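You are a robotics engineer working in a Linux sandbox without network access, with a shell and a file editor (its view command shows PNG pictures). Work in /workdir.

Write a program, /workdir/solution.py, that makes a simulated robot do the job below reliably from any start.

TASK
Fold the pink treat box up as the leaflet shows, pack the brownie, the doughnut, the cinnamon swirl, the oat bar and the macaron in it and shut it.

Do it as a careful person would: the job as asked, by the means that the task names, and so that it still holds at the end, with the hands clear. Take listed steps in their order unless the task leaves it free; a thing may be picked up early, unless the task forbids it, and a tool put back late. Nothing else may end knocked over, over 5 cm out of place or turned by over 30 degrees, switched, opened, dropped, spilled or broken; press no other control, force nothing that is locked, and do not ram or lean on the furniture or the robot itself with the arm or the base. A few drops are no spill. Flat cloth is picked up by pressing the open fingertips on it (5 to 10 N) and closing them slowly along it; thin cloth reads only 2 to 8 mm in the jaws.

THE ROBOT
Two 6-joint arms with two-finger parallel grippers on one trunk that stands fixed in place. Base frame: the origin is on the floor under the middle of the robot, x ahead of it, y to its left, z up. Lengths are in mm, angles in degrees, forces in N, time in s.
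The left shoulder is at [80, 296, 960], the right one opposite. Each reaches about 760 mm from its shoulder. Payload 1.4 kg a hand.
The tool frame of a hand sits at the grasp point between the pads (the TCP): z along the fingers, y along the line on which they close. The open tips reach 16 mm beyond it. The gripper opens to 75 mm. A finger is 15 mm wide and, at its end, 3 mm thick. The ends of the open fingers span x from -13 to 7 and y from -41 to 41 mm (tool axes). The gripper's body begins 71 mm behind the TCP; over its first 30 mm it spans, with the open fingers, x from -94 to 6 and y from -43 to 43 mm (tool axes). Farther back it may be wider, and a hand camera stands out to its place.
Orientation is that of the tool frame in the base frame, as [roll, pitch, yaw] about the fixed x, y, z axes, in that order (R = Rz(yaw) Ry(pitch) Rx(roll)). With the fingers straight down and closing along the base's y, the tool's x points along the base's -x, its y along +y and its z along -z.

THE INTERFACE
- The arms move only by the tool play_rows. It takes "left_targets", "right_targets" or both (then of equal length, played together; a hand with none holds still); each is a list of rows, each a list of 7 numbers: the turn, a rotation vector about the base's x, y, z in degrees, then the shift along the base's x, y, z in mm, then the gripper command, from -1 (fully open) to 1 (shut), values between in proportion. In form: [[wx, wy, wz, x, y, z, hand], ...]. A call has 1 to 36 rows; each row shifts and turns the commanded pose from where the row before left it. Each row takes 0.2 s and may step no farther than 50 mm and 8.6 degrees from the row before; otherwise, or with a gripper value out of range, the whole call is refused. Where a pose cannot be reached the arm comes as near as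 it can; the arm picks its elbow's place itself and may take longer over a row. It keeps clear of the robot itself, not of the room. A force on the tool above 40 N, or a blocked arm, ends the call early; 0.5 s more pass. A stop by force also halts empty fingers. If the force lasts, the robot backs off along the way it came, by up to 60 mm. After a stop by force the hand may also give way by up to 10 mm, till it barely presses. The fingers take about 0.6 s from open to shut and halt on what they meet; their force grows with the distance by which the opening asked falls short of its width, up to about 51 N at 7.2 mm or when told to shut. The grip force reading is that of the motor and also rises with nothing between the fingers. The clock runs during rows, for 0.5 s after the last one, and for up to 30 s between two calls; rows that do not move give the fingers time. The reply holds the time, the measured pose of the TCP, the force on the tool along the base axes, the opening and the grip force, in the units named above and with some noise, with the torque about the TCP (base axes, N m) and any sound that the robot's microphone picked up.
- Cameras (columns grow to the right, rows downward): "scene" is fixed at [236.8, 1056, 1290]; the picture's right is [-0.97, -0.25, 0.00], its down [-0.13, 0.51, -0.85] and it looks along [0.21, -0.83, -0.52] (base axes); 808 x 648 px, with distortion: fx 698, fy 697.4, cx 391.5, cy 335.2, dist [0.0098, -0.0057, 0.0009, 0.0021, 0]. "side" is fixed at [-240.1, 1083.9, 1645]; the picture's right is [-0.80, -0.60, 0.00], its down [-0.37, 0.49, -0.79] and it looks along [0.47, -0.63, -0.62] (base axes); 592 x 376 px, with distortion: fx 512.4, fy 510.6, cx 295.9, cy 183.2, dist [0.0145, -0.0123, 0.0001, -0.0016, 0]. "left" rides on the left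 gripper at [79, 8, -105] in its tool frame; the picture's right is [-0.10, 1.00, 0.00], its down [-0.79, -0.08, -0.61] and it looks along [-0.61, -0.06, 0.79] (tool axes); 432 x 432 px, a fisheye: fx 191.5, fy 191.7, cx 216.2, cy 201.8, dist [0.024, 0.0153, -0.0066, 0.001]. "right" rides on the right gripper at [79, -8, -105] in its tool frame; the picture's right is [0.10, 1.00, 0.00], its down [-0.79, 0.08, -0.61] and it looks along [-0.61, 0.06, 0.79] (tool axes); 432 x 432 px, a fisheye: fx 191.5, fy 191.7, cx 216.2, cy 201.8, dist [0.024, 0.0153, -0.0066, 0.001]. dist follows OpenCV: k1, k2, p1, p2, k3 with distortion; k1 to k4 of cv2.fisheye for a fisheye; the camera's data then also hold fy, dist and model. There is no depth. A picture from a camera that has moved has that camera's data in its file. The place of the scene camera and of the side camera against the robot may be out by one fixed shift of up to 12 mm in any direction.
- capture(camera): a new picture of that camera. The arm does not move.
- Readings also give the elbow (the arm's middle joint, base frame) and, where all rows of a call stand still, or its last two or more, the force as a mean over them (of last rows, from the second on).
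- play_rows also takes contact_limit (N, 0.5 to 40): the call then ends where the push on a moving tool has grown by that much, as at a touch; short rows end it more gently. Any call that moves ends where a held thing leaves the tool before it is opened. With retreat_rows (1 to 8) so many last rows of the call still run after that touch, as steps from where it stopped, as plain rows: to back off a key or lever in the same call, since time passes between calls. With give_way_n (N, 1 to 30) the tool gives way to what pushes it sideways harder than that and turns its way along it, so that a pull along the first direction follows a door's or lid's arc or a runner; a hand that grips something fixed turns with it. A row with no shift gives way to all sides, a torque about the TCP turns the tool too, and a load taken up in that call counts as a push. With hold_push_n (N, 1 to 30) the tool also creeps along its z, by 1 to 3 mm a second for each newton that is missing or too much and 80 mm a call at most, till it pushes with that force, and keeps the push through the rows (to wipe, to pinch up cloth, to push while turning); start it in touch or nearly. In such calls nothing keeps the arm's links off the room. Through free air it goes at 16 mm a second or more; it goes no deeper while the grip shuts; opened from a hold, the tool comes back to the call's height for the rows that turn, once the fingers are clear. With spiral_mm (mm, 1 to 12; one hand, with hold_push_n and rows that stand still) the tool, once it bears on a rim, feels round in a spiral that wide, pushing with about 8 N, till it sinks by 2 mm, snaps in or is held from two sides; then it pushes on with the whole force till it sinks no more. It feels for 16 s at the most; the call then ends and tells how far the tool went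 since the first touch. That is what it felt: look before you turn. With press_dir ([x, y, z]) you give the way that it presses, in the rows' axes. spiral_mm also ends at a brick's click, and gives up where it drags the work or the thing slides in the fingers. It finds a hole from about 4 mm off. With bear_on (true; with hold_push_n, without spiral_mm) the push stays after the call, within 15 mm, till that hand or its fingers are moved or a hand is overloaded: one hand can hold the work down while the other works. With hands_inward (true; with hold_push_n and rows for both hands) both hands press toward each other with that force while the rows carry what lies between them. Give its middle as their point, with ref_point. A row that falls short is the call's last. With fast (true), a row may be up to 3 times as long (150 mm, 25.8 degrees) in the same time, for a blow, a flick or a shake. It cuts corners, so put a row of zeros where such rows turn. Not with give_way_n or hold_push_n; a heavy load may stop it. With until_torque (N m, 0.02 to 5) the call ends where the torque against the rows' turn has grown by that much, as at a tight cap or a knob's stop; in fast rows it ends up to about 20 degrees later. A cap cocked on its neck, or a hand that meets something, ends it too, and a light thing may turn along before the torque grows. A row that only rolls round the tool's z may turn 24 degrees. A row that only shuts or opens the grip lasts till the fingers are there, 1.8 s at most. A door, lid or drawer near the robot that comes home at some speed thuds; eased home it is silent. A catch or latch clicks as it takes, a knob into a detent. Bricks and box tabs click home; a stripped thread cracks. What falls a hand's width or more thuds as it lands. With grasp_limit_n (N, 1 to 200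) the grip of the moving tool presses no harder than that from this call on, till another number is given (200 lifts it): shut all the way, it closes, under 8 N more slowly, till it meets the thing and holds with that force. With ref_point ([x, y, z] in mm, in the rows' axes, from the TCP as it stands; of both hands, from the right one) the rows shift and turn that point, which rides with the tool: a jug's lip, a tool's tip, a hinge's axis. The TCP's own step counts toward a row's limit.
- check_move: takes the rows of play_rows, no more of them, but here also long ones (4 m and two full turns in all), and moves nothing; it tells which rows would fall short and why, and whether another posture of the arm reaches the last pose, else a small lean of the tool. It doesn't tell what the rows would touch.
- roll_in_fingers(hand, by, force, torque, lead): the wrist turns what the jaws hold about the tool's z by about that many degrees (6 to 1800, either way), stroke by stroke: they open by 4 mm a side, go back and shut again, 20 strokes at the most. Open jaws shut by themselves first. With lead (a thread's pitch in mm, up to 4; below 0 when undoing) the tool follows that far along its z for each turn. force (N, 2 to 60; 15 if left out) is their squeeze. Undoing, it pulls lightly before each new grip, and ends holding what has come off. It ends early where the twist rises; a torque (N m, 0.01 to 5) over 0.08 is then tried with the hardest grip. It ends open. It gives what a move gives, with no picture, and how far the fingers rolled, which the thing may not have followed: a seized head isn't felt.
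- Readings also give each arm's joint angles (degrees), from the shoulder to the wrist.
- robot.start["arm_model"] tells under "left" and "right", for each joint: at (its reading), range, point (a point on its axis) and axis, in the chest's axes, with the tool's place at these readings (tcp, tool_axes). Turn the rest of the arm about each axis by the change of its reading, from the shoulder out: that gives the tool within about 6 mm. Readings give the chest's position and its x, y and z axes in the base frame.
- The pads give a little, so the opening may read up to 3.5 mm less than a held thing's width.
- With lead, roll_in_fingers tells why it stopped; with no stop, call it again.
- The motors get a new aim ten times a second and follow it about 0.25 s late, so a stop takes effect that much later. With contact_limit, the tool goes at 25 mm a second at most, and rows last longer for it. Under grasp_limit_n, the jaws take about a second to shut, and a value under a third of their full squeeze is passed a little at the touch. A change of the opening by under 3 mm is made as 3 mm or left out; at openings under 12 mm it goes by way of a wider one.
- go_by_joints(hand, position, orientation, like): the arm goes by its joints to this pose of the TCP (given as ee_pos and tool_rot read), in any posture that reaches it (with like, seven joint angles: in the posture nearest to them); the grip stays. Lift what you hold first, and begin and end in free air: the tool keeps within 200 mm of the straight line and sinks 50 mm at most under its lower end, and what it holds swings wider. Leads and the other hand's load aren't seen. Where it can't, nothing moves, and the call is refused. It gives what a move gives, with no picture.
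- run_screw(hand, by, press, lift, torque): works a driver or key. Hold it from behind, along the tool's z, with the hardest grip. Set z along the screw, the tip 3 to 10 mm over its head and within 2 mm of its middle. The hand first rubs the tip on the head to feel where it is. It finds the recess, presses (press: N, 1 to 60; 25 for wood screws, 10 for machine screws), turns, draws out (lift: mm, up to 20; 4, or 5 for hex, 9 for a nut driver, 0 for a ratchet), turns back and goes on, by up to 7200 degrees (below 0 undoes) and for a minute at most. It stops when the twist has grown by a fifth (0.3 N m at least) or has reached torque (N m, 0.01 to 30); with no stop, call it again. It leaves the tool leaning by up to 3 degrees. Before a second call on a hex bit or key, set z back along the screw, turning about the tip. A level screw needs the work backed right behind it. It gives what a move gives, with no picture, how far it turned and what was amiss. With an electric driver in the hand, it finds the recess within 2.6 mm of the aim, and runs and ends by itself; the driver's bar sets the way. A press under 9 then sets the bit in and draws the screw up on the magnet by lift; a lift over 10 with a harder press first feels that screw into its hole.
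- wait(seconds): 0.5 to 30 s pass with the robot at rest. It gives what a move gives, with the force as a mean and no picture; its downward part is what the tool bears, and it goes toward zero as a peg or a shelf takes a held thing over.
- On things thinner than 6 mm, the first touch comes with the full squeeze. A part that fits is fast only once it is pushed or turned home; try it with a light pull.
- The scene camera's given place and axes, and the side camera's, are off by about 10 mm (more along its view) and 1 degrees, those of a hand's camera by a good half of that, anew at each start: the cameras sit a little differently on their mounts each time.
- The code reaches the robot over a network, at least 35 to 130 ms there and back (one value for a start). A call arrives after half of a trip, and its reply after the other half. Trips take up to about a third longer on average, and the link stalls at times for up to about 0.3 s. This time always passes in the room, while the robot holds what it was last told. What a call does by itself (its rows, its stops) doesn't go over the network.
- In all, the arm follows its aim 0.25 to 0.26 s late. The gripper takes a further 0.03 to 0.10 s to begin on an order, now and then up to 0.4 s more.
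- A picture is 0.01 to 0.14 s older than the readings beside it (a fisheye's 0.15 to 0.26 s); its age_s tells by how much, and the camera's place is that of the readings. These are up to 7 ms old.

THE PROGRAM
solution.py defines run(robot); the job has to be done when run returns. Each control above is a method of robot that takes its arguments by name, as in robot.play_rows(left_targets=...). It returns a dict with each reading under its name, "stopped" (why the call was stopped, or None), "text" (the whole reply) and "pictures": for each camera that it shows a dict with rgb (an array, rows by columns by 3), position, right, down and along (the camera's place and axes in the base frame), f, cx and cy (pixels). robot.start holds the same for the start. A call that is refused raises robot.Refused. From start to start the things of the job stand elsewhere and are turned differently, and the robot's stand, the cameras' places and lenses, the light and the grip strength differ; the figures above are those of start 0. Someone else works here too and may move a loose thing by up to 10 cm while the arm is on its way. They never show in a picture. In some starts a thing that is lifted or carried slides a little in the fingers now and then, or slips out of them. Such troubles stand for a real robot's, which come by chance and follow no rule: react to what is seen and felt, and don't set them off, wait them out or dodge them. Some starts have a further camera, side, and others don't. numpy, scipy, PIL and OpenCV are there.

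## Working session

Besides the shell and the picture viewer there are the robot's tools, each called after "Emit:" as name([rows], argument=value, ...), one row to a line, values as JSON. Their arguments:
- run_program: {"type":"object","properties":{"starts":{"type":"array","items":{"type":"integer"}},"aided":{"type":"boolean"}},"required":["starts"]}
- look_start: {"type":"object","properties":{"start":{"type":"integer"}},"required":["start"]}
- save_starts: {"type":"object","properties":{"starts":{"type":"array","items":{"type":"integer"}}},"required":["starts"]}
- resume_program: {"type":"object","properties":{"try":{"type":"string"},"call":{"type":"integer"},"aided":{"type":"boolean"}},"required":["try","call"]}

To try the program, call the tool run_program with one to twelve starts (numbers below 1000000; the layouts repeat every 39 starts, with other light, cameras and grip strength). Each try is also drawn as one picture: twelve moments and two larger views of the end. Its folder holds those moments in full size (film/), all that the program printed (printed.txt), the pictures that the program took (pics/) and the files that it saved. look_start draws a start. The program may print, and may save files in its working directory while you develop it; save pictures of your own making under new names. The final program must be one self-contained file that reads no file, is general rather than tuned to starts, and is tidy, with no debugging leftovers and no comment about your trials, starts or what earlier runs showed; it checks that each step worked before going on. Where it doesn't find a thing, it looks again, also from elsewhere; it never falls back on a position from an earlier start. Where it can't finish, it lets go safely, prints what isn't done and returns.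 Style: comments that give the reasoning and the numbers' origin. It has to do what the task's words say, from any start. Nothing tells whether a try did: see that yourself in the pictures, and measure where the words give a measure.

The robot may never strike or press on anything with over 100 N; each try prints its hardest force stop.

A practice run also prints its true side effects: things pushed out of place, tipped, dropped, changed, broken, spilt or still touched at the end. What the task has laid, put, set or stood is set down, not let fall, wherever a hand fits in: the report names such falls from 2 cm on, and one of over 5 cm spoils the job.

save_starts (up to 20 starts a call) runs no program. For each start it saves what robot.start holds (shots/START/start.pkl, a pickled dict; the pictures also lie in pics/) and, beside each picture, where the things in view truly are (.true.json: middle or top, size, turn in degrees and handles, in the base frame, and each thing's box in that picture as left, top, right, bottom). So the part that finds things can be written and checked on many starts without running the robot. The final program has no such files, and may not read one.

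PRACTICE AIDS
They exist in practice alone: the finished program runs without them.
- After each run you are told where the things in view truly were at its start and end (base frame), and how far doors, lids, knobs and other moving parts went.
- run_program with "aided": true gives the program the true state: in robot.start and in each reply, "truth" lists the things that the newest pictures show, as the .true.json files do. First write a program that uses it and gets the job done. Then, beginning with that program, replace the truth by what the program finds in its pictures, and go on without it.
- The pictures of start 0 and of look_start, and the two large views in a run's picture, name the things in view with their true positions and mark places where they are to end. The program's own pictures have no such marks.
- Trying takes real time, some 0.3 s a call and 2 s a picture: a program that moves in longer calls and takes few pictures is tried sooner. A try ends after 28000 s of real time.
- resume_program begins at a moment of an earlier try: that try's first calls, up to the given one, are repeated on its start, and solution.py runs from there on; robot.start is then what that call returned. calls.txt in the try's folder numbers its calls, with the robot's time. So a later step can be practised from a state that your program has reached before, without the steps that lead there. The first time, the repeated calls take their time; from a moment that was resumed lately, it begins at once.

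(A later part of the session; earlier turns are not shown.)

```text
truly, parts that move: pink treat box left side turns from 90 (shut) to 0 (open) degrees: 0 at the start, 0 to 134.8 on the way, 89.6 at the end; pink treat box left back ear turns from 90 (shut) to 0 (open) degrees: 0 at the start, -0.7 to 153.6 on the way, 89.5 at the end; pink treat box left front ear turns from 90 (shut) to 0 (open) degrees: -0 at the start, -0.7 to 154 on the way, 89.6 at the end; pink treat box left lid wing turns from 90 (shut) to 0 (open) degrees: 0 at the start, 0 to 159.5 on the way, 94.3 at the end; pink treat box back wall turns from 90 (shut) to 0 (open) degrees: -0 at the start, -0.9 to 90.5 on the way, 87.7 at the end; pink treat box front wall turns from 90 (shut) to 0 (open) degrees: -0 at the start, -0.1 to 90.8 on the way, 89.5 at the end; pink treat box lid turns from 90 (shut) to 0 (open) degrees: -0 at the start, -0.5 to 92.8 on the way, 92.8 at the end; pink treat box wall top turns from 90 (shut) to 0 (open) degrees: -0 at the start, -0 to 94 on the way, 88.4 at the end
pack treat 1 of 5: the doughnut is not between the fingers
pack treat 1 of 5: the doughnut is not between the fingers
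pack treat 5 of 5: right arm: stopped in row 2 (right hand): the held thing left the tool; the commanded pose is now the measured one
pack treat 5 of 5: right arm: stopped in row 2 (right hand): the held thing left the tool; the commanded pose is now the measured one
pack treat 5 of 5: right arm: stopped in row 2 (right hand): the held thing left the tool; the commanded pose is now the measured one
The box is folded, packed and shut.

start 292: the program ran to its end; ended at 1351 s after 830 calls; force stops 2, the hardest at 40 N; side effects: none; picture: runs/137_start292/film.png
truly, at the start (base frame, mm): pink treat box middle [461.0, 262.0, 741.0], turned 19.0 degrees; brownie middle [427.0, -66.0, 766.0], turned -65.0 degrees; pink treat box inside top [461.0, 264.0, 743.0], turned 19.0 degrees; doughnut middle [506.0, -36.0, 763.0], turned -69.0 degrees; cinnamon swirl middle [585.0, -5.0, 763.0], turned -29.0 degrees; oat bar middle [486.0, -154.0, 763.0], turned 18.0 degrees; macaron middle [598.0, -110.0, 764.0], turned -69.0 degrees; pink treat box left side middle [345.0, 221.0, 741.0], turned to 0.0 degrees (shut 90.0, open 0.0); pink treat box left front ear middle [380.0, 122.0, 741.0], turned to -0.0 degrees (shut 90.0, open 0.0); pink treat box left back ear middle [311.0, 321.0, 741.0], turned to 0.0 degrees (shut 90.0, open 0.0); pink treat box front wall middle [497.0, 162.0, 741.0], turned to -0.0 degrees (shut 90.0, open 0.0); pink treat box wall top middle [507.0, 134.0, 741.0], turned to -0.0 degrees (shut 90.0, open 0.0); pink treat box back wall middle [426.0, 362.0, 741.0], turned to -0.0 degrees (shut 90.0, open 0.0); pink treat box inner wall middle [516.0, 107.0, 741.0], turned to -0.0 degrees (shut 90.0, open 0.0); pink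 treat box left lid wing middle [286.0, 423.0, 741.0], turned to 0.0 degrees (shut 90.0, open 0.0); pink treat box right side middle [578.0, 303.0, 741.0], turned to 0.0 degrees (shut 90.0, open 0.0)
truly, at the end (base frame, mm): pink treat box middle [397.0, 86.0, 741.0], turned -2.0 degrees; brownie middle [348.0, 71.0, 757.0], turned -2.0 degrees; pink treat box inside top [397.0, 87.0, 743.0], turned -2.0 degrees; doughnut middle [348.0, 131.0, 754.0], turned -1.0 degrees; cinnamon swirl middle [453.0, 124.0, 754.0], turned -31.0 degrees; oat bar middle [433.0, 66.0, 754.0], turned -2.0 degrees; macaron middle [397.0, 137.0, 755.0], turned 3.0 degrees; pink treat box left back ear middle [332.0, 164.0, 768.0], turned to 89.5 degrees (shut 90.0, open 0.0); pink treat box back wall middle [399.0, 166.0, 768.0], turned to 87.7 degrees (shut 90.0, open 0.0); pink treat box right back ear middle [467.0, 159.0, 768.0], turned to 89.5 degrees (shut 90.0, open 0.0); pink treat box lid middle [397.0, 93.0, 793.0], turned to 93.1 degrees (shut 90.0, open 0.0); pink treat box left lid wing middle [307.0, 93.0, 773.0], turned to 96.9 degrees (shut 90.0, open 0.0); pink treat box left side middle [300.0, 89.0, 768.0], turned to 89.4 degrees (shut 90.0, open 0.0); pink treat box right lid wing middle [486.0, 87.0, 773.0], turned to 98.5 degrees (shut 90.0, open 0.0); serving board middle [524.0, -87.0, 746.0], turned -69.0 degrees; pink treat box right side middle [493.0, 82.0, 768.0], turned to 89.5 degrees (shut 90.0, open 0.0)
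truly, parts that move: pink treat box left side turns from 90 (shut) to 0 (open) degrees: 0 at the start, 0 to 134.7 on the way, 89.4 at the end; pink treat box left front ear turns from 90 (shut) to 0 (open) degrees: -0 at the start, -0.6 to 154.4 on the way, 89.6 at the end; pink treat box left back ear turns from 90 (shut) to 0 (open) degrees: 0 at the start, -0.6 to 153.3 on the way, 89.5 at the end; pink treat box front wall turns from 90 (shut) to 0 (open) degrees: -0 at the start, -0.1 to 90.7 on the way, 89.5 at the end; pink treat box wall top turns from 90 (shut) to 0 (open) degrees: -0 at the start, -0.1 to 90.5 on the way, 88.2 at the end; pink treat box back wall turns from 90 (shut) to 0 (open) degrees: -0 at the start, -1.1 to 90.5 on the way, 87.7 at the end; pink treat box inner wall turns from 90 (shut) to 0 (open) degrees: -0 at the start, -0 to 125.3 on the way, 91 at the end; pink treat box left lid wing turns from 90 (shut) to 0 (open) degrees: 0 at the start, 0 to 163.7 on the way, 96.9 at the end
pack treat 3 of 5: right arm: stopped in row 13 (right hand): the held thing left the tool; the commanded pose is now the measured one
The doughnut lies in the box, but not in its place.
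The box is folded, packed and shut.

start 293: the program ran to its end; ended at 1309 s after 818 calls; force stops 0; side effects: none; picture: runs/137_start293/film.png
truly, at the start (base frame, mm): pink treat box middle [465.0, 209.0, 741.0], turned -27.0 degrees; brownie middle [418.0, -86.0, 766.0], turned -80.0 degrees; pink treat box inside top [466.0, 210.0, 743.0], turned -27.0 degrees; doughnut middle [502.0, -76.0, 763.0], turned -84.0 degrees; cinnamon swirl middle [587.0, -67.0, 763.0], turned -44.0 degrees; oat bar middle [453.0, -186.0, 763.0], turned 3.0 degrees; macaron middle [572.0, -172.0, 764.0], turned -84.0 degrees; pink treat box left front ear middle [308.0, 171.0, 741.0], turned to -0.0 degrees (shut 90.0, open 0.0); pink treat box inner wall middle [390.0, 62.0, 741.0], turned to -0.0 degrees (shut 90.0, open 0.0); pink treat box wall top middle [403.0, 88.0, 741.0], turned to -0.0 degrees (shut 90.0, open 0.0); pink treat box front wall middle [417.0, 115.0, 741.0], turned to -0.0 degrees (shut 90.0, open 0.0); serving board middle [507.0, -131.0, 746.0], turned -84.0 degrees; pink treat box left side middle [356.0, 265.0, 741.0], turned to 0.0 degrees (shut 90.0, open 0.0); pink treat box right front ear middle [527.0, 59.0, 741.0], turned to -0.0 degrees (shut 90.0, open 0.0); pink treat box right side middle [575.0, 152.0, 741.0], turned to 0.0 degrees (shut 90.0, open 0.0); pink treat box left back ear middle [404.0, 358.0, 741.0], turned to 0.0 degrees (shut 90.0, open 0.0)
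truly, at the end (base frame, mm): pink treat box middle [411.0, 85.0, 741.0], turned -3.0 degrees; brownie middle [363.0, 71.0, 757.0], turned -2.0 degrees; pink treat box inside top [411.0, 87.0, 743.0], turned -3.0 degrees; doughnut middle [363.0, 128.0, 754.0], turned -82.0 degrees; cinnamon swirl middle [473.0, 126.0, 754.0], turned -17.0 degrees; oat bar middle [446.0, 64.0, 754.0], turned -3.0 degrees; macaron middle [413.0, 136.0, 755.0], turned -66.0 degrees; pink treat box left back ear middle [347.0, 164.0, 768.0], turned to 89.5 degrees (shut 90.0, open 0.0); pink treat box back wall middle [415.0, 165.0, 768.0], turned to 87.7 degrees (shut 90.0, open 0.0); pink treat box right back ear middle [482.0, 157.0, 768.0], turned to 89.5 degrees (shut 90.0, open 0.0); pink treat box left lid wing middle [321.0, 93.0, 773.0], turned to 96.0 degrees (shut 90.0, open 0.0); pink treat box lid middle [411.0, 92.0, 793.0], turned to 93.3 degrees (shut 90.0, open 0.0); pink treat box left side middle [314.0, 89.0, 768.0], turned to 89.4 degrees (shut 90.0, open 0.0); serving board middle [507.0, -131.0, 746.0], turned -84.0 degrees; pink treat box right lid wing middle [500.0, 85.0, 773.0], turned to 98.2 degrees (shut 90.0, open 0.0); pink treat box right side middle [507.0, 80.0, 768.0], turned to 89.8 degrees (shut 90.0, open 0.0)
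truly, parts that move: pink treat box left front ear turns from 90 (shut) to 0 (open) degrees: -0 at the start, -1.4 to 154 on the way, 89.6 at the end; pink treat box inner wall turns from 90 (shut) to 0 (open) degrees: -0 at the start, -0 to 125.7 on the way, 90.7 at the end; pink treat box wall top turns from 90 (shut) to 0 (open) degrees: -0 at the start, -0.1 to 92.3 on the way, 88.5 at the end; pink treat box front wall turns from 90 (shut) to 0 (open) degrees: -0 at the start, -0.1 to 90.7 on the way, 89.5 at the end; pink treat box left side turns from 90 (shut) to 0 (open) degrees: 0 at the start, 0 to 135.4 on the way, 89.4 at the end; pink treat box right front ear turns from 90 (shut) to 0 (open) degrees: -0 at the start, -0.9 to 149.3 on the way, 89.6 at the end; pink treat box right side turns from 90 (shut) to 0 (open) degrees: 0 at the start, 0 to 134.9 on the way, 89.8 at the end; pink treat box left back ear turns from 90 (shut) to 0 (open) degrees: 0 at the start, -1.4 to 154.2 on the way, 89.5 at the end
The box is folded, packed and shut.

start 295: the program ran to its end; ended at 1312 s after 829 calls; force stops 0; side effects: none; picture: runs/137_start295/film.png
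truly, at the start (base frame, mm): pink treat box middle [447.0, 167.0, 741.0], turned -4.0 degrees; brownie middle [363.0, -135.0, 766.0], turned -83.0 degrees; pink treat box inside top [447.0, 169.0, 743.0], turned -4.0 degrees; doughnut middle [447.0, -130.0, 763.0], turned -87.0 degrees; cinnamon swirl middle [532.0, -125.0, 763.0], turned -47.0 degrees; oat bar middle [392.0, -237.0, 763.0], turned 0.0 degrees; macaron middle [511.0, -230.0, 764.0], turned -87.0 degrees; pink treat box left front ear middle [317.0, 70.0, 741.0], turned to -0.0 degrees (shut 90.0, open 0.0); pink treat box left side middle [324.0, 175.0, 741.0], turned to 0.0 degrees (shut 90.0, open 0.0); pink treat box front wall middle [440.0, 61.0, 741.0], turned to -0.0 degrees (shut 90.0, open 0.0); pink treat box wall top middle [438.0, 31.0, 741.0], turned to -0.0 degrees (shut 90.0, open 0.0); pink treat box left back ear middle [331.0, 280.0, 741.0], turned to 0.0 degrees (shut 90.0, open 0.0); pink treat box inner wall middle [436.0, 2.0, 741.0], turned to -0.0 degrees (shut 90.0, open 0.0); pink treat box back wall middle [454.0, 272.0, 741.0], turned to -0.0 degrees (shut 90.0, open 0.0); pink treat box right front ear middle [563.0, 54.0, 741.0], turned to -0.0 degrees (shut 90.0, open 0.0); pink treat box right side middle [570.0, 159.0, 741.0], turned to 0.0 degrees (shut 90.0, open 0.0)
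truly, at the end (base frame, mm): pink treat box middle [410.0, 87.0, 741.0], turned -1.0 degrees; brownie middle [362.0, 72.0, 757.0], turned -1.0 degrees; pink treat box inside top [410.0, 88.0, 743.0], turned -1.0 degrees; doughnut middle [361.0, 128.0, 754.0], turned -86.0 degrees; cinnamon swirl middle [465.0, 128.0, 754.0], turned -33.0 degrees; oat bar middle [445.0, 64.0, 754.0], turned -2.0 degrees; macaron middle [411.0, 138.0, 755.0], turned -12.0 degrees; serving board middle [449.0, -185.0, 746.0], turned -87.0 degrees; pink treat box left back ear middle [344.0, 164.0, 768.0], turned to 89.5 degrees (shut 90.0, open 0.0); pink treat box back wall middle [412.0, 167.0, 768.0], turned to 87.7 degrees (shut 90.0, open 0.0); pink treat box right back ear middle [479.0, 161.0, 768.0], turned to 89.5 degrees (shut 90.0, open 0.0); pink treat box left lid wing middle [320.0, 93.0, 773.0], turned to 95.5 degrees (shut 90.0, open 0.0); pink treat box lid middle [410.0, 94.0, 793.0], turned to 93.2 degrees (shut 90.0, open 0.0); pink treat box left side middle [313.0, 89.0, 768.0], turned to 89.4 degrees (shut 90.0, open 0.0); pink treat box right lid wing middle [499.0, 88.0, 773.0], turned to 97.2 degrees (shut 90.0, open 0.0); pink treat box right side middle [507.0, 84.0, 768.0], turned to 89.4 degrees (shut 90.0, open 0.0)
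truly, parts that move: pink treat box left front ear turns from 90 (shut) to 0 (open) degrees: -0 at the start, -0.4 to 150.5 on the way, 89.6 at the end; pink treat box left side turns from 90 (shut) to 0 (open) degrees: 0 at the start, 0 to 134.5 on the way, 89.4 at the end; pink treat box front wall turns from 90 (shut) to 0 (open) degrees: -0 at the start, -0.1 to 90.8 on the way, 89.5 at the end; pink treat box wall top turns from 90 (shut) to 0 (open) degrees: -0 at the start, -0.1 to 91 on the way, 88 at the end; pink treat box left back ear turns from 90 (shut) to 0 (open) degrees: 0 at the start, -0.9 to 152.9 on the way, 89.5 at the end; pink treat box inner wall turns from 90 (shut) to 0 (open) degrees: -0 at the start, -0.1 to 125.1 on the way, 91.2 at the end; pink treat box back wall turns from 90 (shut) to 0 (open) degrees: -0 at the start, -0.7 to 90.5 on the way, 87.7 at the end; pink treat box right front ear turns from 90 (shut) to 0 (open) degrees: -0 at the start, -1.3 to 150.8 on the way, 89.6 at the end
The box is folded, packed and shut.

start 296: the program ran to its end; ended at 1282 s after 803 calls; force stops 0; side effects: none; picture: runs/137_start296/film.png
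truly, at the start (base frame, mm): pink treat box middle [324.0, 129.0, 741.0], turned -12.0 degrees; brownie middle [307.0, -136.0, 766.0], turned -79.0 degrees; pink treat box inside top [324.0, 131.0, 743.0], turned -12.0 degrees; doughnut middle [391.0, -127.0, 763.0], turned -83.0 degrees; cinnamon swirl middle [476.0, -117.0, 763.0], turned -43.0 degrees; oat bar middle [342.0, -236.0, 763.0], turned 4.0 degrees; macaron middle [461.0, -222.0, 764.0], turned -83.0 degrees; pink treat box front wall middle [301.0, 26.0, 741.0], turned to -0.0 degrees (shut 90.0, open 0.0); pink treat box wall top middle [295.0, -4.0, 741.0], turned to -0.0 degrees (shut 90.0, open 0.0); pink treat box left front ear middle [181.0, 53.0, 741.0], turned to -0.0 degrees (shut 90.0, open 0.0); pink treat box inner wall middle [289.0, -32.0, 741.0], turned to -0.0 degrees (shut 90.0, open 0.0); serving board middle [396.0, -181.0, 746.0], turned -83.0 degrees; pink treat box left side middle [204.0, 155.0, 741.0], turned to 0.0 degrees (shut 90.0, open 0.0); pink treat box right front ear middle [422.0, 0.0, 741.0], turned to -0.0 degrees (shut 90.0, open 0.0); pink treat box right side middle [444.0, 103.0, 741.0], turned to 0.0 degrees (shut 90.0, open 0.0); pink treat box back wall middle [347.0, 232.0, 741.0], turned to -0.0 degrees (shut 90.0, open 0.0)
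truly, at the end (base frame, mm): pink treat box middle [383.0, 85.0, 741.0], turned -1.0 degrees; brownie middle [336.0, 70.0, 757.0], turned -91.0 degrees; pink treat box inside top [383.0, 87.0, 743.0], turned -1.0 degrees; doughnut middle [331.0, 129.0, 754.0], turned -82.0 degrees; cinnamon swirl middle [441.0, 128.0, 754.0], turned -45.0 degrees; oat bar middle [425.0, 64.0, 754.0], turned -2.0 degrees; macaron middle [381.0, 135.0, 755.0], turned 6.0 degrees; serving board middle [396.0, -181.0, 746.0], turned -83.0 degrees; pink treat box left back ear middle [317.0, 163.0, 768.0], turned to 89.5 degrees (shut 90.0, open 0.0); pink treat box back wall middle [384.0, 165.0, 768.0], turned to 87.9 degrees (shut 90.0, open 0.0); pink treat box right back ear middle [452.0, 160.0, 768.0], turned to 89.5 degrees (shut 90.0, open 0.0); pink treat box lid middle [383.0, 92.0, 793.0], turned to 93.4 degrees (shut 90.0, open 0.0); pink treat box left lid wing middle [293.0, 91.0, 773.0], turned to 96.1 degrees (shut 90.0, open 0.0); pink treat box left side middle [286.0, 87.0, 768.0], turned to 89.4 degrees (shut 90.0, open 0.0); red t-shirt middle [423.0, 790.0, 742.0], its own corners (two of the hem, then the upper outer ends) [[188.0, 628.0, 742.0], [194.0, 960.0, 742.0], [542.0, 1040.0, 743.0], [533.0, 536.0, 743.0]], the middle of its top edge [626.0, 787.0, 742.0], 100% lying open; pink treat box right lid wing middle [472.0, 87.0, 773.0], turned to 97.2 degrees (shut 90.0, open 0.0)
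truly, parts that move: pink treat box front wall turns from 90 (shut) to 0 (open) degrees: -0 at the start, -0.1 to 90.7 on the way, 89.5 at the end; pink treat box wall top turns from 90 (shut) to 0 (open) degrees: -0 at the start, -0 to 90.8 on the way, 88.3 at the end; pink treat box left front ear turns from 90 (shut) to 0 (open) degrees: -0 at the start, -0.2 to 154.8 on the way, 89.6 at the end; pink treat box inner wall turns from 90 (shut) to 0 (open) degrees: -0 at the start, -0 to 124.9 on the way, 90.9 at the end; pink treat box left side turns from 90 (shut) to 0 (open) degrees: 0 at the start, 0 to 134.3 on the way, 89.4 at the end; pink treat box right front ear turns from 90 (shut) to 0 (open) degrees: -0 at the start, -0.8 to 154.3 on the way, 89.6 at the end; pink treat box right side turns from 90 (shut) to 0 (open) degrees: 0 at the start, 0 to 134.9 on the way, 89.8 at the end; pink treat box back wall turns from 90 (shut) to 0 (open) degrees: -0 at the start, -0.9 to 90.5 on the way, 87.9 at the end
The box is folded, packed and shut.

start 297: the program ran to its end; ended at 1299 s after 794 calls; force stops 0; side effects: none; picture: runs/137_start297/film.png
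truly, at the start (base frame, mm): pink treat box middle [351.0, 296.0, 741.0], turned 15.0 degrees; brownie middle [264.0, -6.0, 766.0], turned -85.0 degrees; pink treat box inside top [351.0, 297.0, 743.0], turned 15.0 degrees; doughnut middle [348.0, -5.0, 763.0], turned -89.0 degrees; cinnamon swirl middle [434.0, -4.0, 763.0], turned -49.0 degrees; oat bar middle [288.0, -109.0, 763.0], turned -2.0 degrees; macaron middle [408.0, -107.0, 764.0], turned -89.0 degrees; pink treat box front wall middle [379.0, 194.0, 741.0], turned to -0.0 degrees (shut 90.0, open 0.0); pink treat box wall top middle [387.0, 165.0, 741.0], turned to -0.0 degrees (shut 90.0, open 0.0); pink treat box left front ear middle [260.0, 162.0, 741.0], turned to -0.0 degrees (shut 90.0, open 0.0); pink treat box inner wall middle [395.0, 136.0, 741.0], turned to -0.0 degrees (shut 90.0, open 0.0); pink treat box left side middle [232.0, 263.0, 741.0], turned to 0.0 degrees (shut 90.0, open 0.0); pink treat box right front ear middle [497.0, 227.0, 741.0], turned to -0.0 degrees (shut 90.0, open 0.0); pink treat box right side middle [470.0, 328.0, 741.0], turned to 0.0 degrees (shut 90.0, open 0.0); pink treat box back wall middle [323.0, 398.0, 741.0], turned to -0.0 degrees (shut 90.0, open 0.0); pink treat box left back ear middle [205.0, 365.0, 741.0], turned to 0.0 degrees (shut 90.0, open 0.0)
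truly, at the end (base frame, mm): pink treat box middle [421.0, 130.0, 741.0], turned -1.0 degrees; brownie middle [376.0, 113.0, 757.0], turned -90.0 degrees; pink treat box inside top [421.0, 132.0, 743.0], turned -1.0 degrees; doughnut middle [366.0, 173.0, 754.0], turned -88.0 degrees; cinnamon swirl middle [467.0, 169.0, 754.0], turned -109.0 degrees; oat bar middle [451.0, 110.0, 754.0], turned -1.0 degrees; macaron middle [412.0, 167.0, 755.0], turned -20.0 degrees; pink treat box left back ear middle [354.0, 207.0, 768.0], turned to 89.5 degrees (shut 90.0, open 0.0); pink treat box back wall middle [422.0, 210.0, 768.0], turned to 87.8 degrees (shut 90.0, open 0.0); pink treat box right back ear middle [489.0, 205.0, 768.0], turned to 89.5 degrees (shut 90.0, open 0.0); pink treat box lid middle [421.0, 137.0, 793.0], turned to 93.0 degrees (shut 90.0, open 0.0); pink treat box left lid wing middle [332.0, 135.0, 773.0], turned to 97.7 degrees (shut 90.0, open 0.0); pink treat box left side middle [324.0, 131.0, 768.0], turned to 89.4 degrees (shut 90.0, open 0.0); serving board middle [348.0, -60.0, 746.0], turned -89.0 degrees; pink treat box right lid wing middle [510.0, 133.0, 773.0], turned to 99.1 degrees (shut 90.0, open 0.0); pink treat box right side middle [517.0, 129.0, 768.0], turned to 89.4 degrees (shut 90.0, open 0.0)
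truly, parts that move: pink treat box front wall turns from 90 (shut) to 0 (open) degrees: -0 at the start, -0.1 to 91.2 on the way, 89.5 at the end; pink treat box wall top turns from 90 (shut) to 0 (open) degrees: -0 at the start, -0.1 to 89.2 on the way, 87.7 at the end; pink treat box left front ear turns from 90 (shut) to 0 (open) degrees: -0 at the start, -0.3 to 154.2 on the way, 89.6 at the end; pink treat box inner wall turns from 90 (shut) to 0 (open) degrees: -0 at the start, -0 to 126.4 on the way, 91.5 at the end; pink treat box left side turns from 90 (shut) to 0 (open) degrees: 0 at the start, 0 to 134.2 on the way, 89.4 at the end; pink treat box right front ear turns from 90 (shut) to 0 (open) degrees: -0 at the start, -1.5 to 153.6 on the way, 89.6 at the end; pink treat box right side turns from 90 (shut) to 0 (open) degrees: 0 at the start, 0 to 135.6 on the way, 89.4 at the end; pink treat box back wall turns from 90 (shut) to 0 (open) degrees: -0 at the start, -0.8 to 90.5 on the way, 87.8 at the end
The box is folded, packed and shut.

start 298: the program ran to its end; ended at 1371 s after 821 calls; force stops 0; side effects: none; picture: runs/137_start298/film.png
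truly, at the start (base frame, mm): pink treat box middle [336.0, 146.0, 741.0], turned 11.0 degrees; brownie middle [253.0, -134.0, 766.0], turned -80.0 degrees; pink treat box inside top [336.0, 148.0, 743.0], turned 11.0 degrees; doughnut middle [337.0, -125.0, 763.0], turned -84.0 degrees; cinnamon swirl middle [422.0, -116.0, 763.0], turned -44.0 degrees; oat bar middle [287.0, -234.0, 763.0], turned 3.0 degrees; macaron middle [406.0, -221.0, 764.0], turned -84.0 degrees; serving board middle [341.0, -180.0, 746.0], turned -84.0 degrees; pink treat box front wall middle [357.0, 42.0, 741.0], turned to -0.0 degrees (shut 90.0, open 0.0); pink treat box wall top middle [362.0, 13.0, 741.0], turned to -0.0 degrees (shut 90.0, open 0.0); pink treat box left side middle [215.0, 122.0, 741.0], turned to 0.0 degrees (shut 90.0, open 0.0); pink treat box left front ear middle [236.0, 19.0, 741.0], turned to -0.0 degrees (shut 90.0, open 0.0); pink treat box inner wall middle [368.0, -16.0, 741.0], turned to -0.0 degrees (shut 90.0, open 0.0); pink treat box right side middle [457.0, 169.0, 741.0], turned to 0.0 degrees (shut 90.0, open 0.0); pink treat box right front ear middle [477.0, 66.0, 741.0], turned to -0.0 degrees (shut 90.0, open 0.0); pink treat box back wall middle [316.0, 250.0, 741.0], turned to -0.0 degrees (shut 90.0, open 0.0)
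truly, at the end (base frame, mm): pink treat box middle [401.0, 63.0, 741.0], turned -3.0 degrees; brownie middle [349.0, 43.0, 757.0], turned 86.0 degrees; pink treat box inside top [401.0, 64.0, 743.0], turned -3.0 degrees; doughnut middle [352.0, 109.0, 754.0], turned -84.0 degrees; cinnamon swirl middle [453.0, 104.0, 754.0], turned -45.0 degrees; oat bar middle [431.0, 39.0, 754.0], turned -5.0 degrees; macaron middle [401.0, 112.0, 755.0], turned -71.0 degrees; serving board middle [341.0, -180.0, 746.0], turned -84.0 degrees; pink treat box left back ear middle [338.0, 142.0, 768.0], turned to 89.5 degrees (shut 90.0, open 0.0); pink treat box back wall middle [405.0, 142.0, 768.0], turned to 89.0 degrees (shut 90.0, open 0.0); pink treat box right back ear middle [472.0, 135.0, 768.0], turned to 89.6 degrees (shut 90.0, open 0.0); pink treat box lid middle [401.0, 68.0, 793.0], turned to 91.9 degrees (shut 90.0, open 0.0); pink treat box left lid wing middle [311.0, 70.0, 773.0], turned to 95.0 degrees (shut 90.0, open 0.0); box leaflet middle [666.0, 214.0, 873.0], turned -86.0 degrees; pink treat box left side middle [304.0, 68.0, 768.0], turned to 89.3 degrees (shut 90.0, open 0.0); red t-shirt middle [423.0, 790.0, 742.0], its own corners (two of the hem, then the upper outer ends) [[189.0, 627.0, 742.0], [194.0, 960.0, 742.0], [542.0, 1040.0, 743.0], [534.0, 535.0, 743.0]], the middle of its top edge [626.0, 786.0, 742.0], 100% lying open
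truly, parts that move: pink treat box front wall turns from 90 (shut) to 0 (open) degrees: -0 at the start, -0.1 to 90.8 on the way, 89.5 at the end; pink treat box wall top turns from 90 (shut) to 0 (open) degrees: -0 at the start, -0.1 to 91.1 on the way, 88.3 at the end; pink treat box left side turns from 90 (shut) to 0 (open) degrees: 0 at the start, 0 to 133.7 on the way, 89.3 at the end; pink treat box left front ear turns from 90 (shut) to 0 (open) degrees: -0 at the start, -0.1 to 151.7 on the way, 89.6 at the end; pink treat box inner wall turns from 90 (shut) to 0 (open) degrees: -0 at the start, -0 to 124.8 on the way, 90.9 at the end; pink treat box right side turns from 90 (shut) to 0 (open) degrees: 0 at the start, 0 to 135.3 on the way, 89.8 at the end; pink treat box right front ear turns from 90 (shut) to 0 (open) degrees: -0 at the start, -1.3 to 154 on the way, 89.6 at the end; pink treat box back wall turns from 90 (shut) to 0 (open) degrees: -0 at the start, -0.6 to 90.5 on the way, 89 at the end
The box is folded, packed and shut.

start 299: the program ran to its end; ended at 1292 s after 795 calls; force stops 0; side effects: none; picture: runs/137_start299/film.png
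truly, at the start (base frame, mm): pink treat box middle [437.0, 150.0, 741.0], turned -21.0 degrees; brownie middle [376.0, -141.0, 766.0], turned -89.0 degrees; pink treat box inside top [438.0, 152.0, 743.0], turned -21.0 degrees; doughnut middle [460.0, -145.0, 763.0], turned -93.0 degrees; cinnamon swirl middle [546.0, -150.0, 763.0], turned -53.0 degrees; oat bar middle [394.0, -245.0, 763.0], turned -6.0 degrees; macaron middle [514.0, -251.0, 764.0], turned -93.0 degrees; pink treat box left front ear middle [285.0, 96.0, 741.0], turned to -0.0 degrees (shut 90.0, open 0.0); serving board middle [456.0, -200.0, 746.0], turned -93.0 degrees; pink treat box wall top middle [389.0, 24.0, 741.0], turned to -0.0 degrees (shut 90.0, open 0.0); pink treat box inner wall middle [378.0, -4.0, 741.0], turned to -0.0 degrees (shut 90.0, open 0.0); pink treat box front wall middle [399.0, 52.0, 741.0], turned to -0.0 degrees (shut 90.0, open 0.0); pink treat box left side middle [322.0, 194.0, 741.0], turned to 0.0 degrees (shut 90.0, open 0.0); pink treat box right front ear middle [514.0, 8.0, 741.0], turned to -0.0 degrees (shut 90.0, open 0.0); pink treat box left back ear middle [360.0, 292.0, 741.0], turned to 0.0 degrees (shut 90.0, open 0.0); pink treat box back wall middle [475.0, 249.0, 741.0], turned to -0.0 degrees (shut 90.0, open 0.0)
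truly, at the end (base frame, mm): pink treat box middle [409.0, 95.0, 741.0], turned -3.0 degrees; brownie middle [362.0, 79.0, 757.0], turned -3.0 degrees; pink treat box inside top [410.0, 96.0, 743.0], turned -3.0 degrees; doughnut middle [361.0, 139.0, 754.0], turned -92.0 degrees; cinnamon swirl middle [467.0, 131.0, 754.0], turned -55.0 degrees; oat bar middle [441.0, 71.0, 754.0], turned -4.0 degrees; macaron middle [409.0, 141.0, 755.0], turned -21.0 degrees; serving board middle [456.0, -200.0, 746.0], turned -93.0 degrees; pink treat box left back ear middle [346.0, 174.0, 768.0], turned to 89.5 degrees (shut 90.0, open 0.0); pink treat box back wall middle [414.0, 175.0, 768.0], turned to 87.8 degrees (shut 90.0, open 0.0); pink treat box right back ear middle [481.0, 167.0, 768.0], turned to 89.5 degrees (shut 90.0, open 0.0); pink treat box left lid wing middle [321.0, 104.0, 772.0], turned to 97.7 degrees (shut 90.0, open 0.0); pink treat box lid middle [410.0, 102.0, 792.0], turned to 94.0 degrees (shut 90.0, open 0.0); pink treat box left side middle [313.0, 100.0, 768.0], turned to 89.6 degrees (shut 90.0, open 0.0); pink treat box right lid wing middle [498.0, 94.0, 772.0], turned to 99.2 degrees (shut 90.0, open 0.0); pink treat box right side middle [506.0, 89.0, 768.0], turned to 89.6 degrees (shut 90.0, open 0.0)
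truly, parts that move: pink treat box left front ear turns from 90 (shut) to 0 (open) degrees: -0 at the start, -0.6 to 151.4 on the way, 89.6 at the end; pink treat box wall top turns from 90 (shut) to 0 (open) degrees: -0 at the start, -0 to 92.3 on the way, 88.6 at the end; pink treat box inner wall turns from 90 (shut) to 0 (open) degrees: -0 at the start, -0 to 125 on the way, 90.6 at the end; pink treat box front wall turns from 90 (shut) to 0 (open) degrees: -0 at the start, -0.1 to 90.6 on the way, 89.5 at the end; pink treat box left side turns from 90 (shut) to 0 (open) degrees: 0 at the start, 0 to 134.6 on the way, 89.6 at the end; pink treat box right front ear turns from 90 (shut) to 0 (open) degrees: -0 at the start, -1 to 150.9 on the way, 89.6 at the end; pink treat box left back ear turns from 90 (shut) to 0 (open) degrees: 0 at the start, -0.6 to 153.3 on the way, 89.5 at the end; pink treat box back wall turns from 90 (shut) to 0 (open) degrees: -0 at the start, -0.6 to 90.5 on the way, 87.8 at the end
The box is folded, packed and shut.

start 300: the program ran to its end; ended at 1481 s after 959 calls; force stops 4, the hardest at 40 N; side effects: none; picture: runs/137_start300/film.png
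truly, at the start (base frame, mm): pink treat box middle [365.0, 169.0, 741.0], turned -7.0 degrees; brownie middle [251.0, -78.0, 766.0], turned -93.0 degrees; pink treat box inside top [365.0, 171.0, 743.0], turned -7.0 degrees; doughnut middle [335.0, -88.0, 763.0], turned -97.0 degrees; cinnamon swirl middle [420.0, -98.0, 763.0], turned -57.0 degrees; oat bar middle [262.0, -183.0, 763.0], turned -10.0 degrees; macaron middle [381.0, -197.0, 764.0], turned -97.0 degrees; pink treat box front wall middle [352.0, 64.0, 741.0], turned to -0.0 degrees (shut 90.0, open 0.0); pink treat box wall top middle [349.0, 34.0, 741.0], turned to -0.0 degrees (shut 90.0, open 0.0); pink treat box left front ear middle [230.0, 79.0, 741.0], turned to -0.0 degrees (shut 90.0, open 0.0); pink treat box left side middle [243.0, 183.0, 741.0], turned to 0.0 degrees (shut 90.0, open 0.0); pink treat box inner wall middle [345.0, 5.0, 741.0], turned to -0.0 degrees (shut 90.0, open 0.0); serving board middle [327.0, -142.0, 746.0], turned -97.0 degrees; pink treat box right front ear middle [475.0, 50.0, 741.0], turned to -0.0 degrees (shut 90.0, open 0.0); pink treat box back wall middle [377.0, 274.0, 741.0], turned to -0.0 degrees (shut 90.0, open 0.0); pink treat box right side middle [487.0, 154.0, 741.0], turned to 0.0 degrees (shut 90.0, open 0.0)
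truly, at the end (base frame, mm): pink treat box middle [397.0, 91.0, 741.0], turned -3.0 degrees; brownie middle [347.0, 76.0, 757.0], turned -3.0 degrees; pink treat box inside top [398.0, 93.0, 743.0], turned -3.0 degrees; doughnut middle [349.0, 134.0, 754.0], turned -96.0 degrees; cinnamon swirl middle [455.0, 126.0, 754.0], turned -151.0 degrees; oat bar middle [427.0, 68.0, 754.0], turned -5.0 degrees; macaron middle [399.0, 137.0, 755.0], turned -26.0 degrees; serving board middle [327.0, -142.0, 746.0], turned -97.0 degrees; pink treat box left back ear middle [334.0, 171.0, 768.0], turned to 89.5 degrees (shut 90.0, open 0.0); pink treat box back wall middle [402.0, 172.0, 768.0], turned to 87.7 degrees (shut 90.0, open 0.0); pink treat box right back ear middle [469.0, 164.0, 768.0], turned to 89.5 degrees (shut 90.0, open 0.0); pink treat box lid middle [398.0, 99.0, 793.0], turned to 93.2 degrees (shut 90.0, open 0.0); pink treat box left lid wing middle [307.0, 100.0, 773.0], turned to 94.4 degrees (shut 90.0, open 0.0); pink treat box left side middle [301.0, 97.0, 768.0], turned to 89.5 degrees (shut 90.0, open 0.0); pink treat box right lid wing middle [486.0, 91.0, 773.0], turned to 99.8 degrees (shut 90.0, open 0.0); pink treat box right side middle [494.0, 86.0, 768.0], turned to 89.7 degrees (shut 90.0, open 0.0)
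truly, parts that move: pink treat box front wall turns from 90 (shut) to 0 (open) degrees: -0 at the start, -0.1 to 90.6 on the way, 89.5 at the end; pink treat box wall top turns from 90 (shut) to 0 (open) degrees: -0 at the start, -0.1 to 93.9 on the way, 89 at the end; pink treat box left front ear turns from 90 (shut) to 0 (open) degrees: -0 at the start, -0.3 to 154.7 on the way, 89.6 at the end; pink treat box left side turns from 90 (shut) to 0 (open) degrees: 0 at the start, 0 to 134.2 on the way, 89.5 at the end; pink treat box inner wall turns from 90 (shut) to 0 (open) degrees: -0 at the start, -0 to 125.1 on the way, 90.2 at the end; pink treat box right front ear turns from 90 (shut) to 0 (open) degrees: -0 at the start, -0.6 to 153.8 on the way, 89.6 at the end; pink treat box back wall turns from 90 (shut) to 0 (open) degrees: -0 at the start, -1.3 to 90.5 on the way, 87.7 at the end; pink treat box right side turns from 90 (shut) to 0 (open) degrees: 0 at the start, 0 to 134.6 on the way, 89.7 at the end
fold the right side: the right side is not between the fingers
fold the right side: the right side is not between the fingers
pack treat 2 of 5: right arm: stopped in row 23 (right hand): the held thing left the tool; the commanded pose is now the measured one
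The cinnamon swirl lies in the box, but not in its place.
The box is folded, packed and shut.

start 301: the program ran to its end; ended at 1352 s after 799 calls; force stops 0; side effects: none; picture: runs/137_start301/film.png
truly, at the start (base frame, mm): pink treat box middle [431.0, 120.0, 741.0], turned -28.0 degrees; brownie middle [613.0, -231.0, 766.0], turned 119.0 degrees; pink treat box inside top [432.0, 121.0, 743.0], turned -28.0 degrees; doughnut middle [537.0, -267.0, 763.0], turned 115.0 degrees; cinnamon swirl middle [460.0, -304.0, 763.0], turned 155.0 degrees; oat bar middle [548.0, -148.0, 763.0], turned -158.0 degrees; macaron middle [440.0, -199.0, 764.0], turned 115.0 degrees; pink treat box left front ear middle [273.0, 85.0, 741.0], turned to -0.0 degrees (shut 90.0, open 0.0); pink treat box inner wall middle [353.0, -26.0, 741.0], turned to -0.0 degrees (shut 90.0, open 0.0); pink treat box wall top middle [367.0, 0.0, 741.0], turned to -0.0 degrees (shut 90.0, open 0.0); pink treat box front wall middle [381.0, 26.0, 741.0], turned to -0.0 degrees (shut 90.0, open 0.0); pink treat box left side middle [322.0, 178.0, 741.0], turned to 0.0 degrees (shut 90.0, open 0.0); serving board middle [515.0, -217.0, 746.0], turned 115.0 degrees; pink treat box right front ear middle [490.0, -31.0, 741.0], turned to -0.0 degrees (shut 90.0, open 0.0); pink treat box left back ear middle [372.0, 270.0, 741.0], turned to 0.0 degrees (shut 90.0, open 0.0); pink treat box right side middle [540.0, 62.0, 741.0], turned to 0.0 degrees (shut 90.0, open 0.0)
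truly, at the end (base frame, mm): pink treat box middle [385.0, 85.0, 741.0], turned -2.0 degrees; brownie middle [336.0, 72.0, 757.0], turned 178.0 degrees; pink treat box inside top [385.0, 87.0, 743.0], turned -2.0 degrees; doughnut middle [335.0, 129.0, 754.0], turned 129.0 degrees; cinnamon swirl middle [443.0, 124.0, 754.0], turned 155.0 degrees; oat bar middle [417.0, 64.0, 754.0], turned 177.0 degrees; macaron middle [385.0, 134.0, 755.0], turned -157.0 degrees; pink treat box left back ear middle [320.0, 163.0, 768.0], turned to 89.5 degrees (shut 90.0, open 0.0); pink treat box back wall middle [388.0, 165.0, 768.0], turned to 87.7 degrees (shut 90.0, open 0.0); serving board middle [515.0, -217.0, 746.0], turned 115.0 degrees; pink treat box right back ear middle [455.0, 159.0, 768.0], turned to 89.5 degrees (shut 90.0, open 0.0); pink treat box lid middle [385.0, 92.0, 793.0], turned to 93.1 degrees (shut 90.0, open 0.0); pink treat box left lid wing middle [294.0, 92.0, 773.0], turned to 93.4 degrees (shut 90.0, open 0.0); pink treat box left side middle [288.0, 88.0, 768.0], turned to 89.6 degrees (shut 90.0, open 0.0); red t-shirt middle [523.0, 740.0, 742.0], its own corners (two of the hem, then the upper outer ends) [[289.0, 577.0, 742.0], [294.0, 910.0, 742.0], [642.0, 990.0, 743.0], [634.0, 485.0, 743.0]], the middle of its top edge [726.0, 736.0, 742.0], 100% lying open; pink treat box right lid wing middle [476.0, 86.0, 773.0], turned to 93.9 degrees (shut 90.0, open 0.0)
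truly, parts that move: pink treat box left front ear turns from 90 (shut) to 0 (open) degrees: -0 at the start, -0.3 to 154.7 on the way, 89.6 at the end; pink treat box inner wall turns from 90 (shut) to 0 (open) degrees: -0 at the start, -0 to 124.5 on the way, 89.9 at the end; pink treat box wall top turns from 90 (shut) to 0 (open) degrees: -0 at the start, -0.1 to 94.2 on the way, 89.3 at the end; pink treat box front wall turns from 90 (shut) to 0 (open) degrees: -0 at the start, -0.1 to 90.8 on the way, 89.5 at the end; pink treat box left side turns from 90 (shut) to 0 (open) degrees: 0 at the start, 0 to 134.2 on the way, 89.6 at the end; pink treat box right front ear turns from 90 (shut) to 0 (open) degrees: -0 at the start, -0.5 to 153.6 on the way, 89.6 at the end; pink treat box left back ear turns from 90 (shut) to 0 (open) degrees: 0 at the start, -0.2 to 154.1 on the way, 89.5 at the end; pink treat box right side turns from 90 (shut) to 0 (open) degrees: 0 at the start, 0 to 134.2 on the way, 89.6 at the end
The box is folded, packed and shut.
```

```bash
cd /workdir && grep capture runs/137_start291/calls.txt | tail -90 | awk '{printf "%s:%s ",$1,$2}'; echo; cat tools/build.py; ls src
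```

```text
538:869.6 541:873.8 544:876.8 554:891.9 557:895.5 560:898.3 570:914.6 573:918.5 576:921.4 587:943.2 590:945.9 593:948.5 599:970.3 602:975.0 605:977.6 616:998.8 619:1001.5 627:1023.8 630:1026.4 642:1052.7 645:1056.2 651:1070.2 654:1073.0 675:1106.4 676:1106.6 677:1106.8 680:1112.3 685:1125.7 688:1128.4 705:1157.7 706:1157.9 707:1158.0 710:1163.5 715:1176.8 720:1190.8 723:1193.5 734:1211.1 738:1217.1 743:1233.1 746:1235.8 757:1255.6 761:1261.6 766:1275.0 769:1277.7 780:1297.1 784:1303.1 789:1313.4 793:1320.0 796:1322.6 809:1345.0 812:1350.6 817:1363.2 820:1365.9 831:1385.5 835:1391.5 841:1412.9 846:1421.2 849:1423.9 865:1449.0 866:1449.2 867:1449.4 870:1454.9 874:1461.3 877:1463.9 893:1488.7 894:1488.8 895:1489.0 898:1494.5 903:1509.2 907:1517.7 910:1520.4 927:1544.2 928:1544.4 929:1544.6 932:1550.1 936:1556.5 939:1559.1 952:1580.7 955:1586.8 960:1599.2 963:1601.8 974:1620.2 978:1626.3 981:1631.9 984:1634.5 988:1642.5 991:1647.7 998:1662.8 1001:1666.4 1014:1714.4 
"""build.py [final | LAST [RESUME-prefix]]"""
import glob,sys
s=''.join(open(f).read() for f in sorted(glob.glob('/workdir/src/*.py'))); a=sys.argv[1:]
if a!=['final']: s+=open('/workdir/dev/hook.py').read()+f"LAST={a[0] if a else 99}; RESUME={(a[1] if a[1:] else '')!r}\n"
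open('/workdir/solution.py','w').write(s); compile(s,'solution.py','exec'); print(s.count('\n'),'lines; longest',max(map(len,s.split('# ====')[0].split('\n'))))
1_geom.py
2_blank.py
3_calib.py
4_arm.py
5_box.py
6_fold.py
7_walls.py
8a_treats.py
8b_pack.py
8c_shut.py
9_job.py
```

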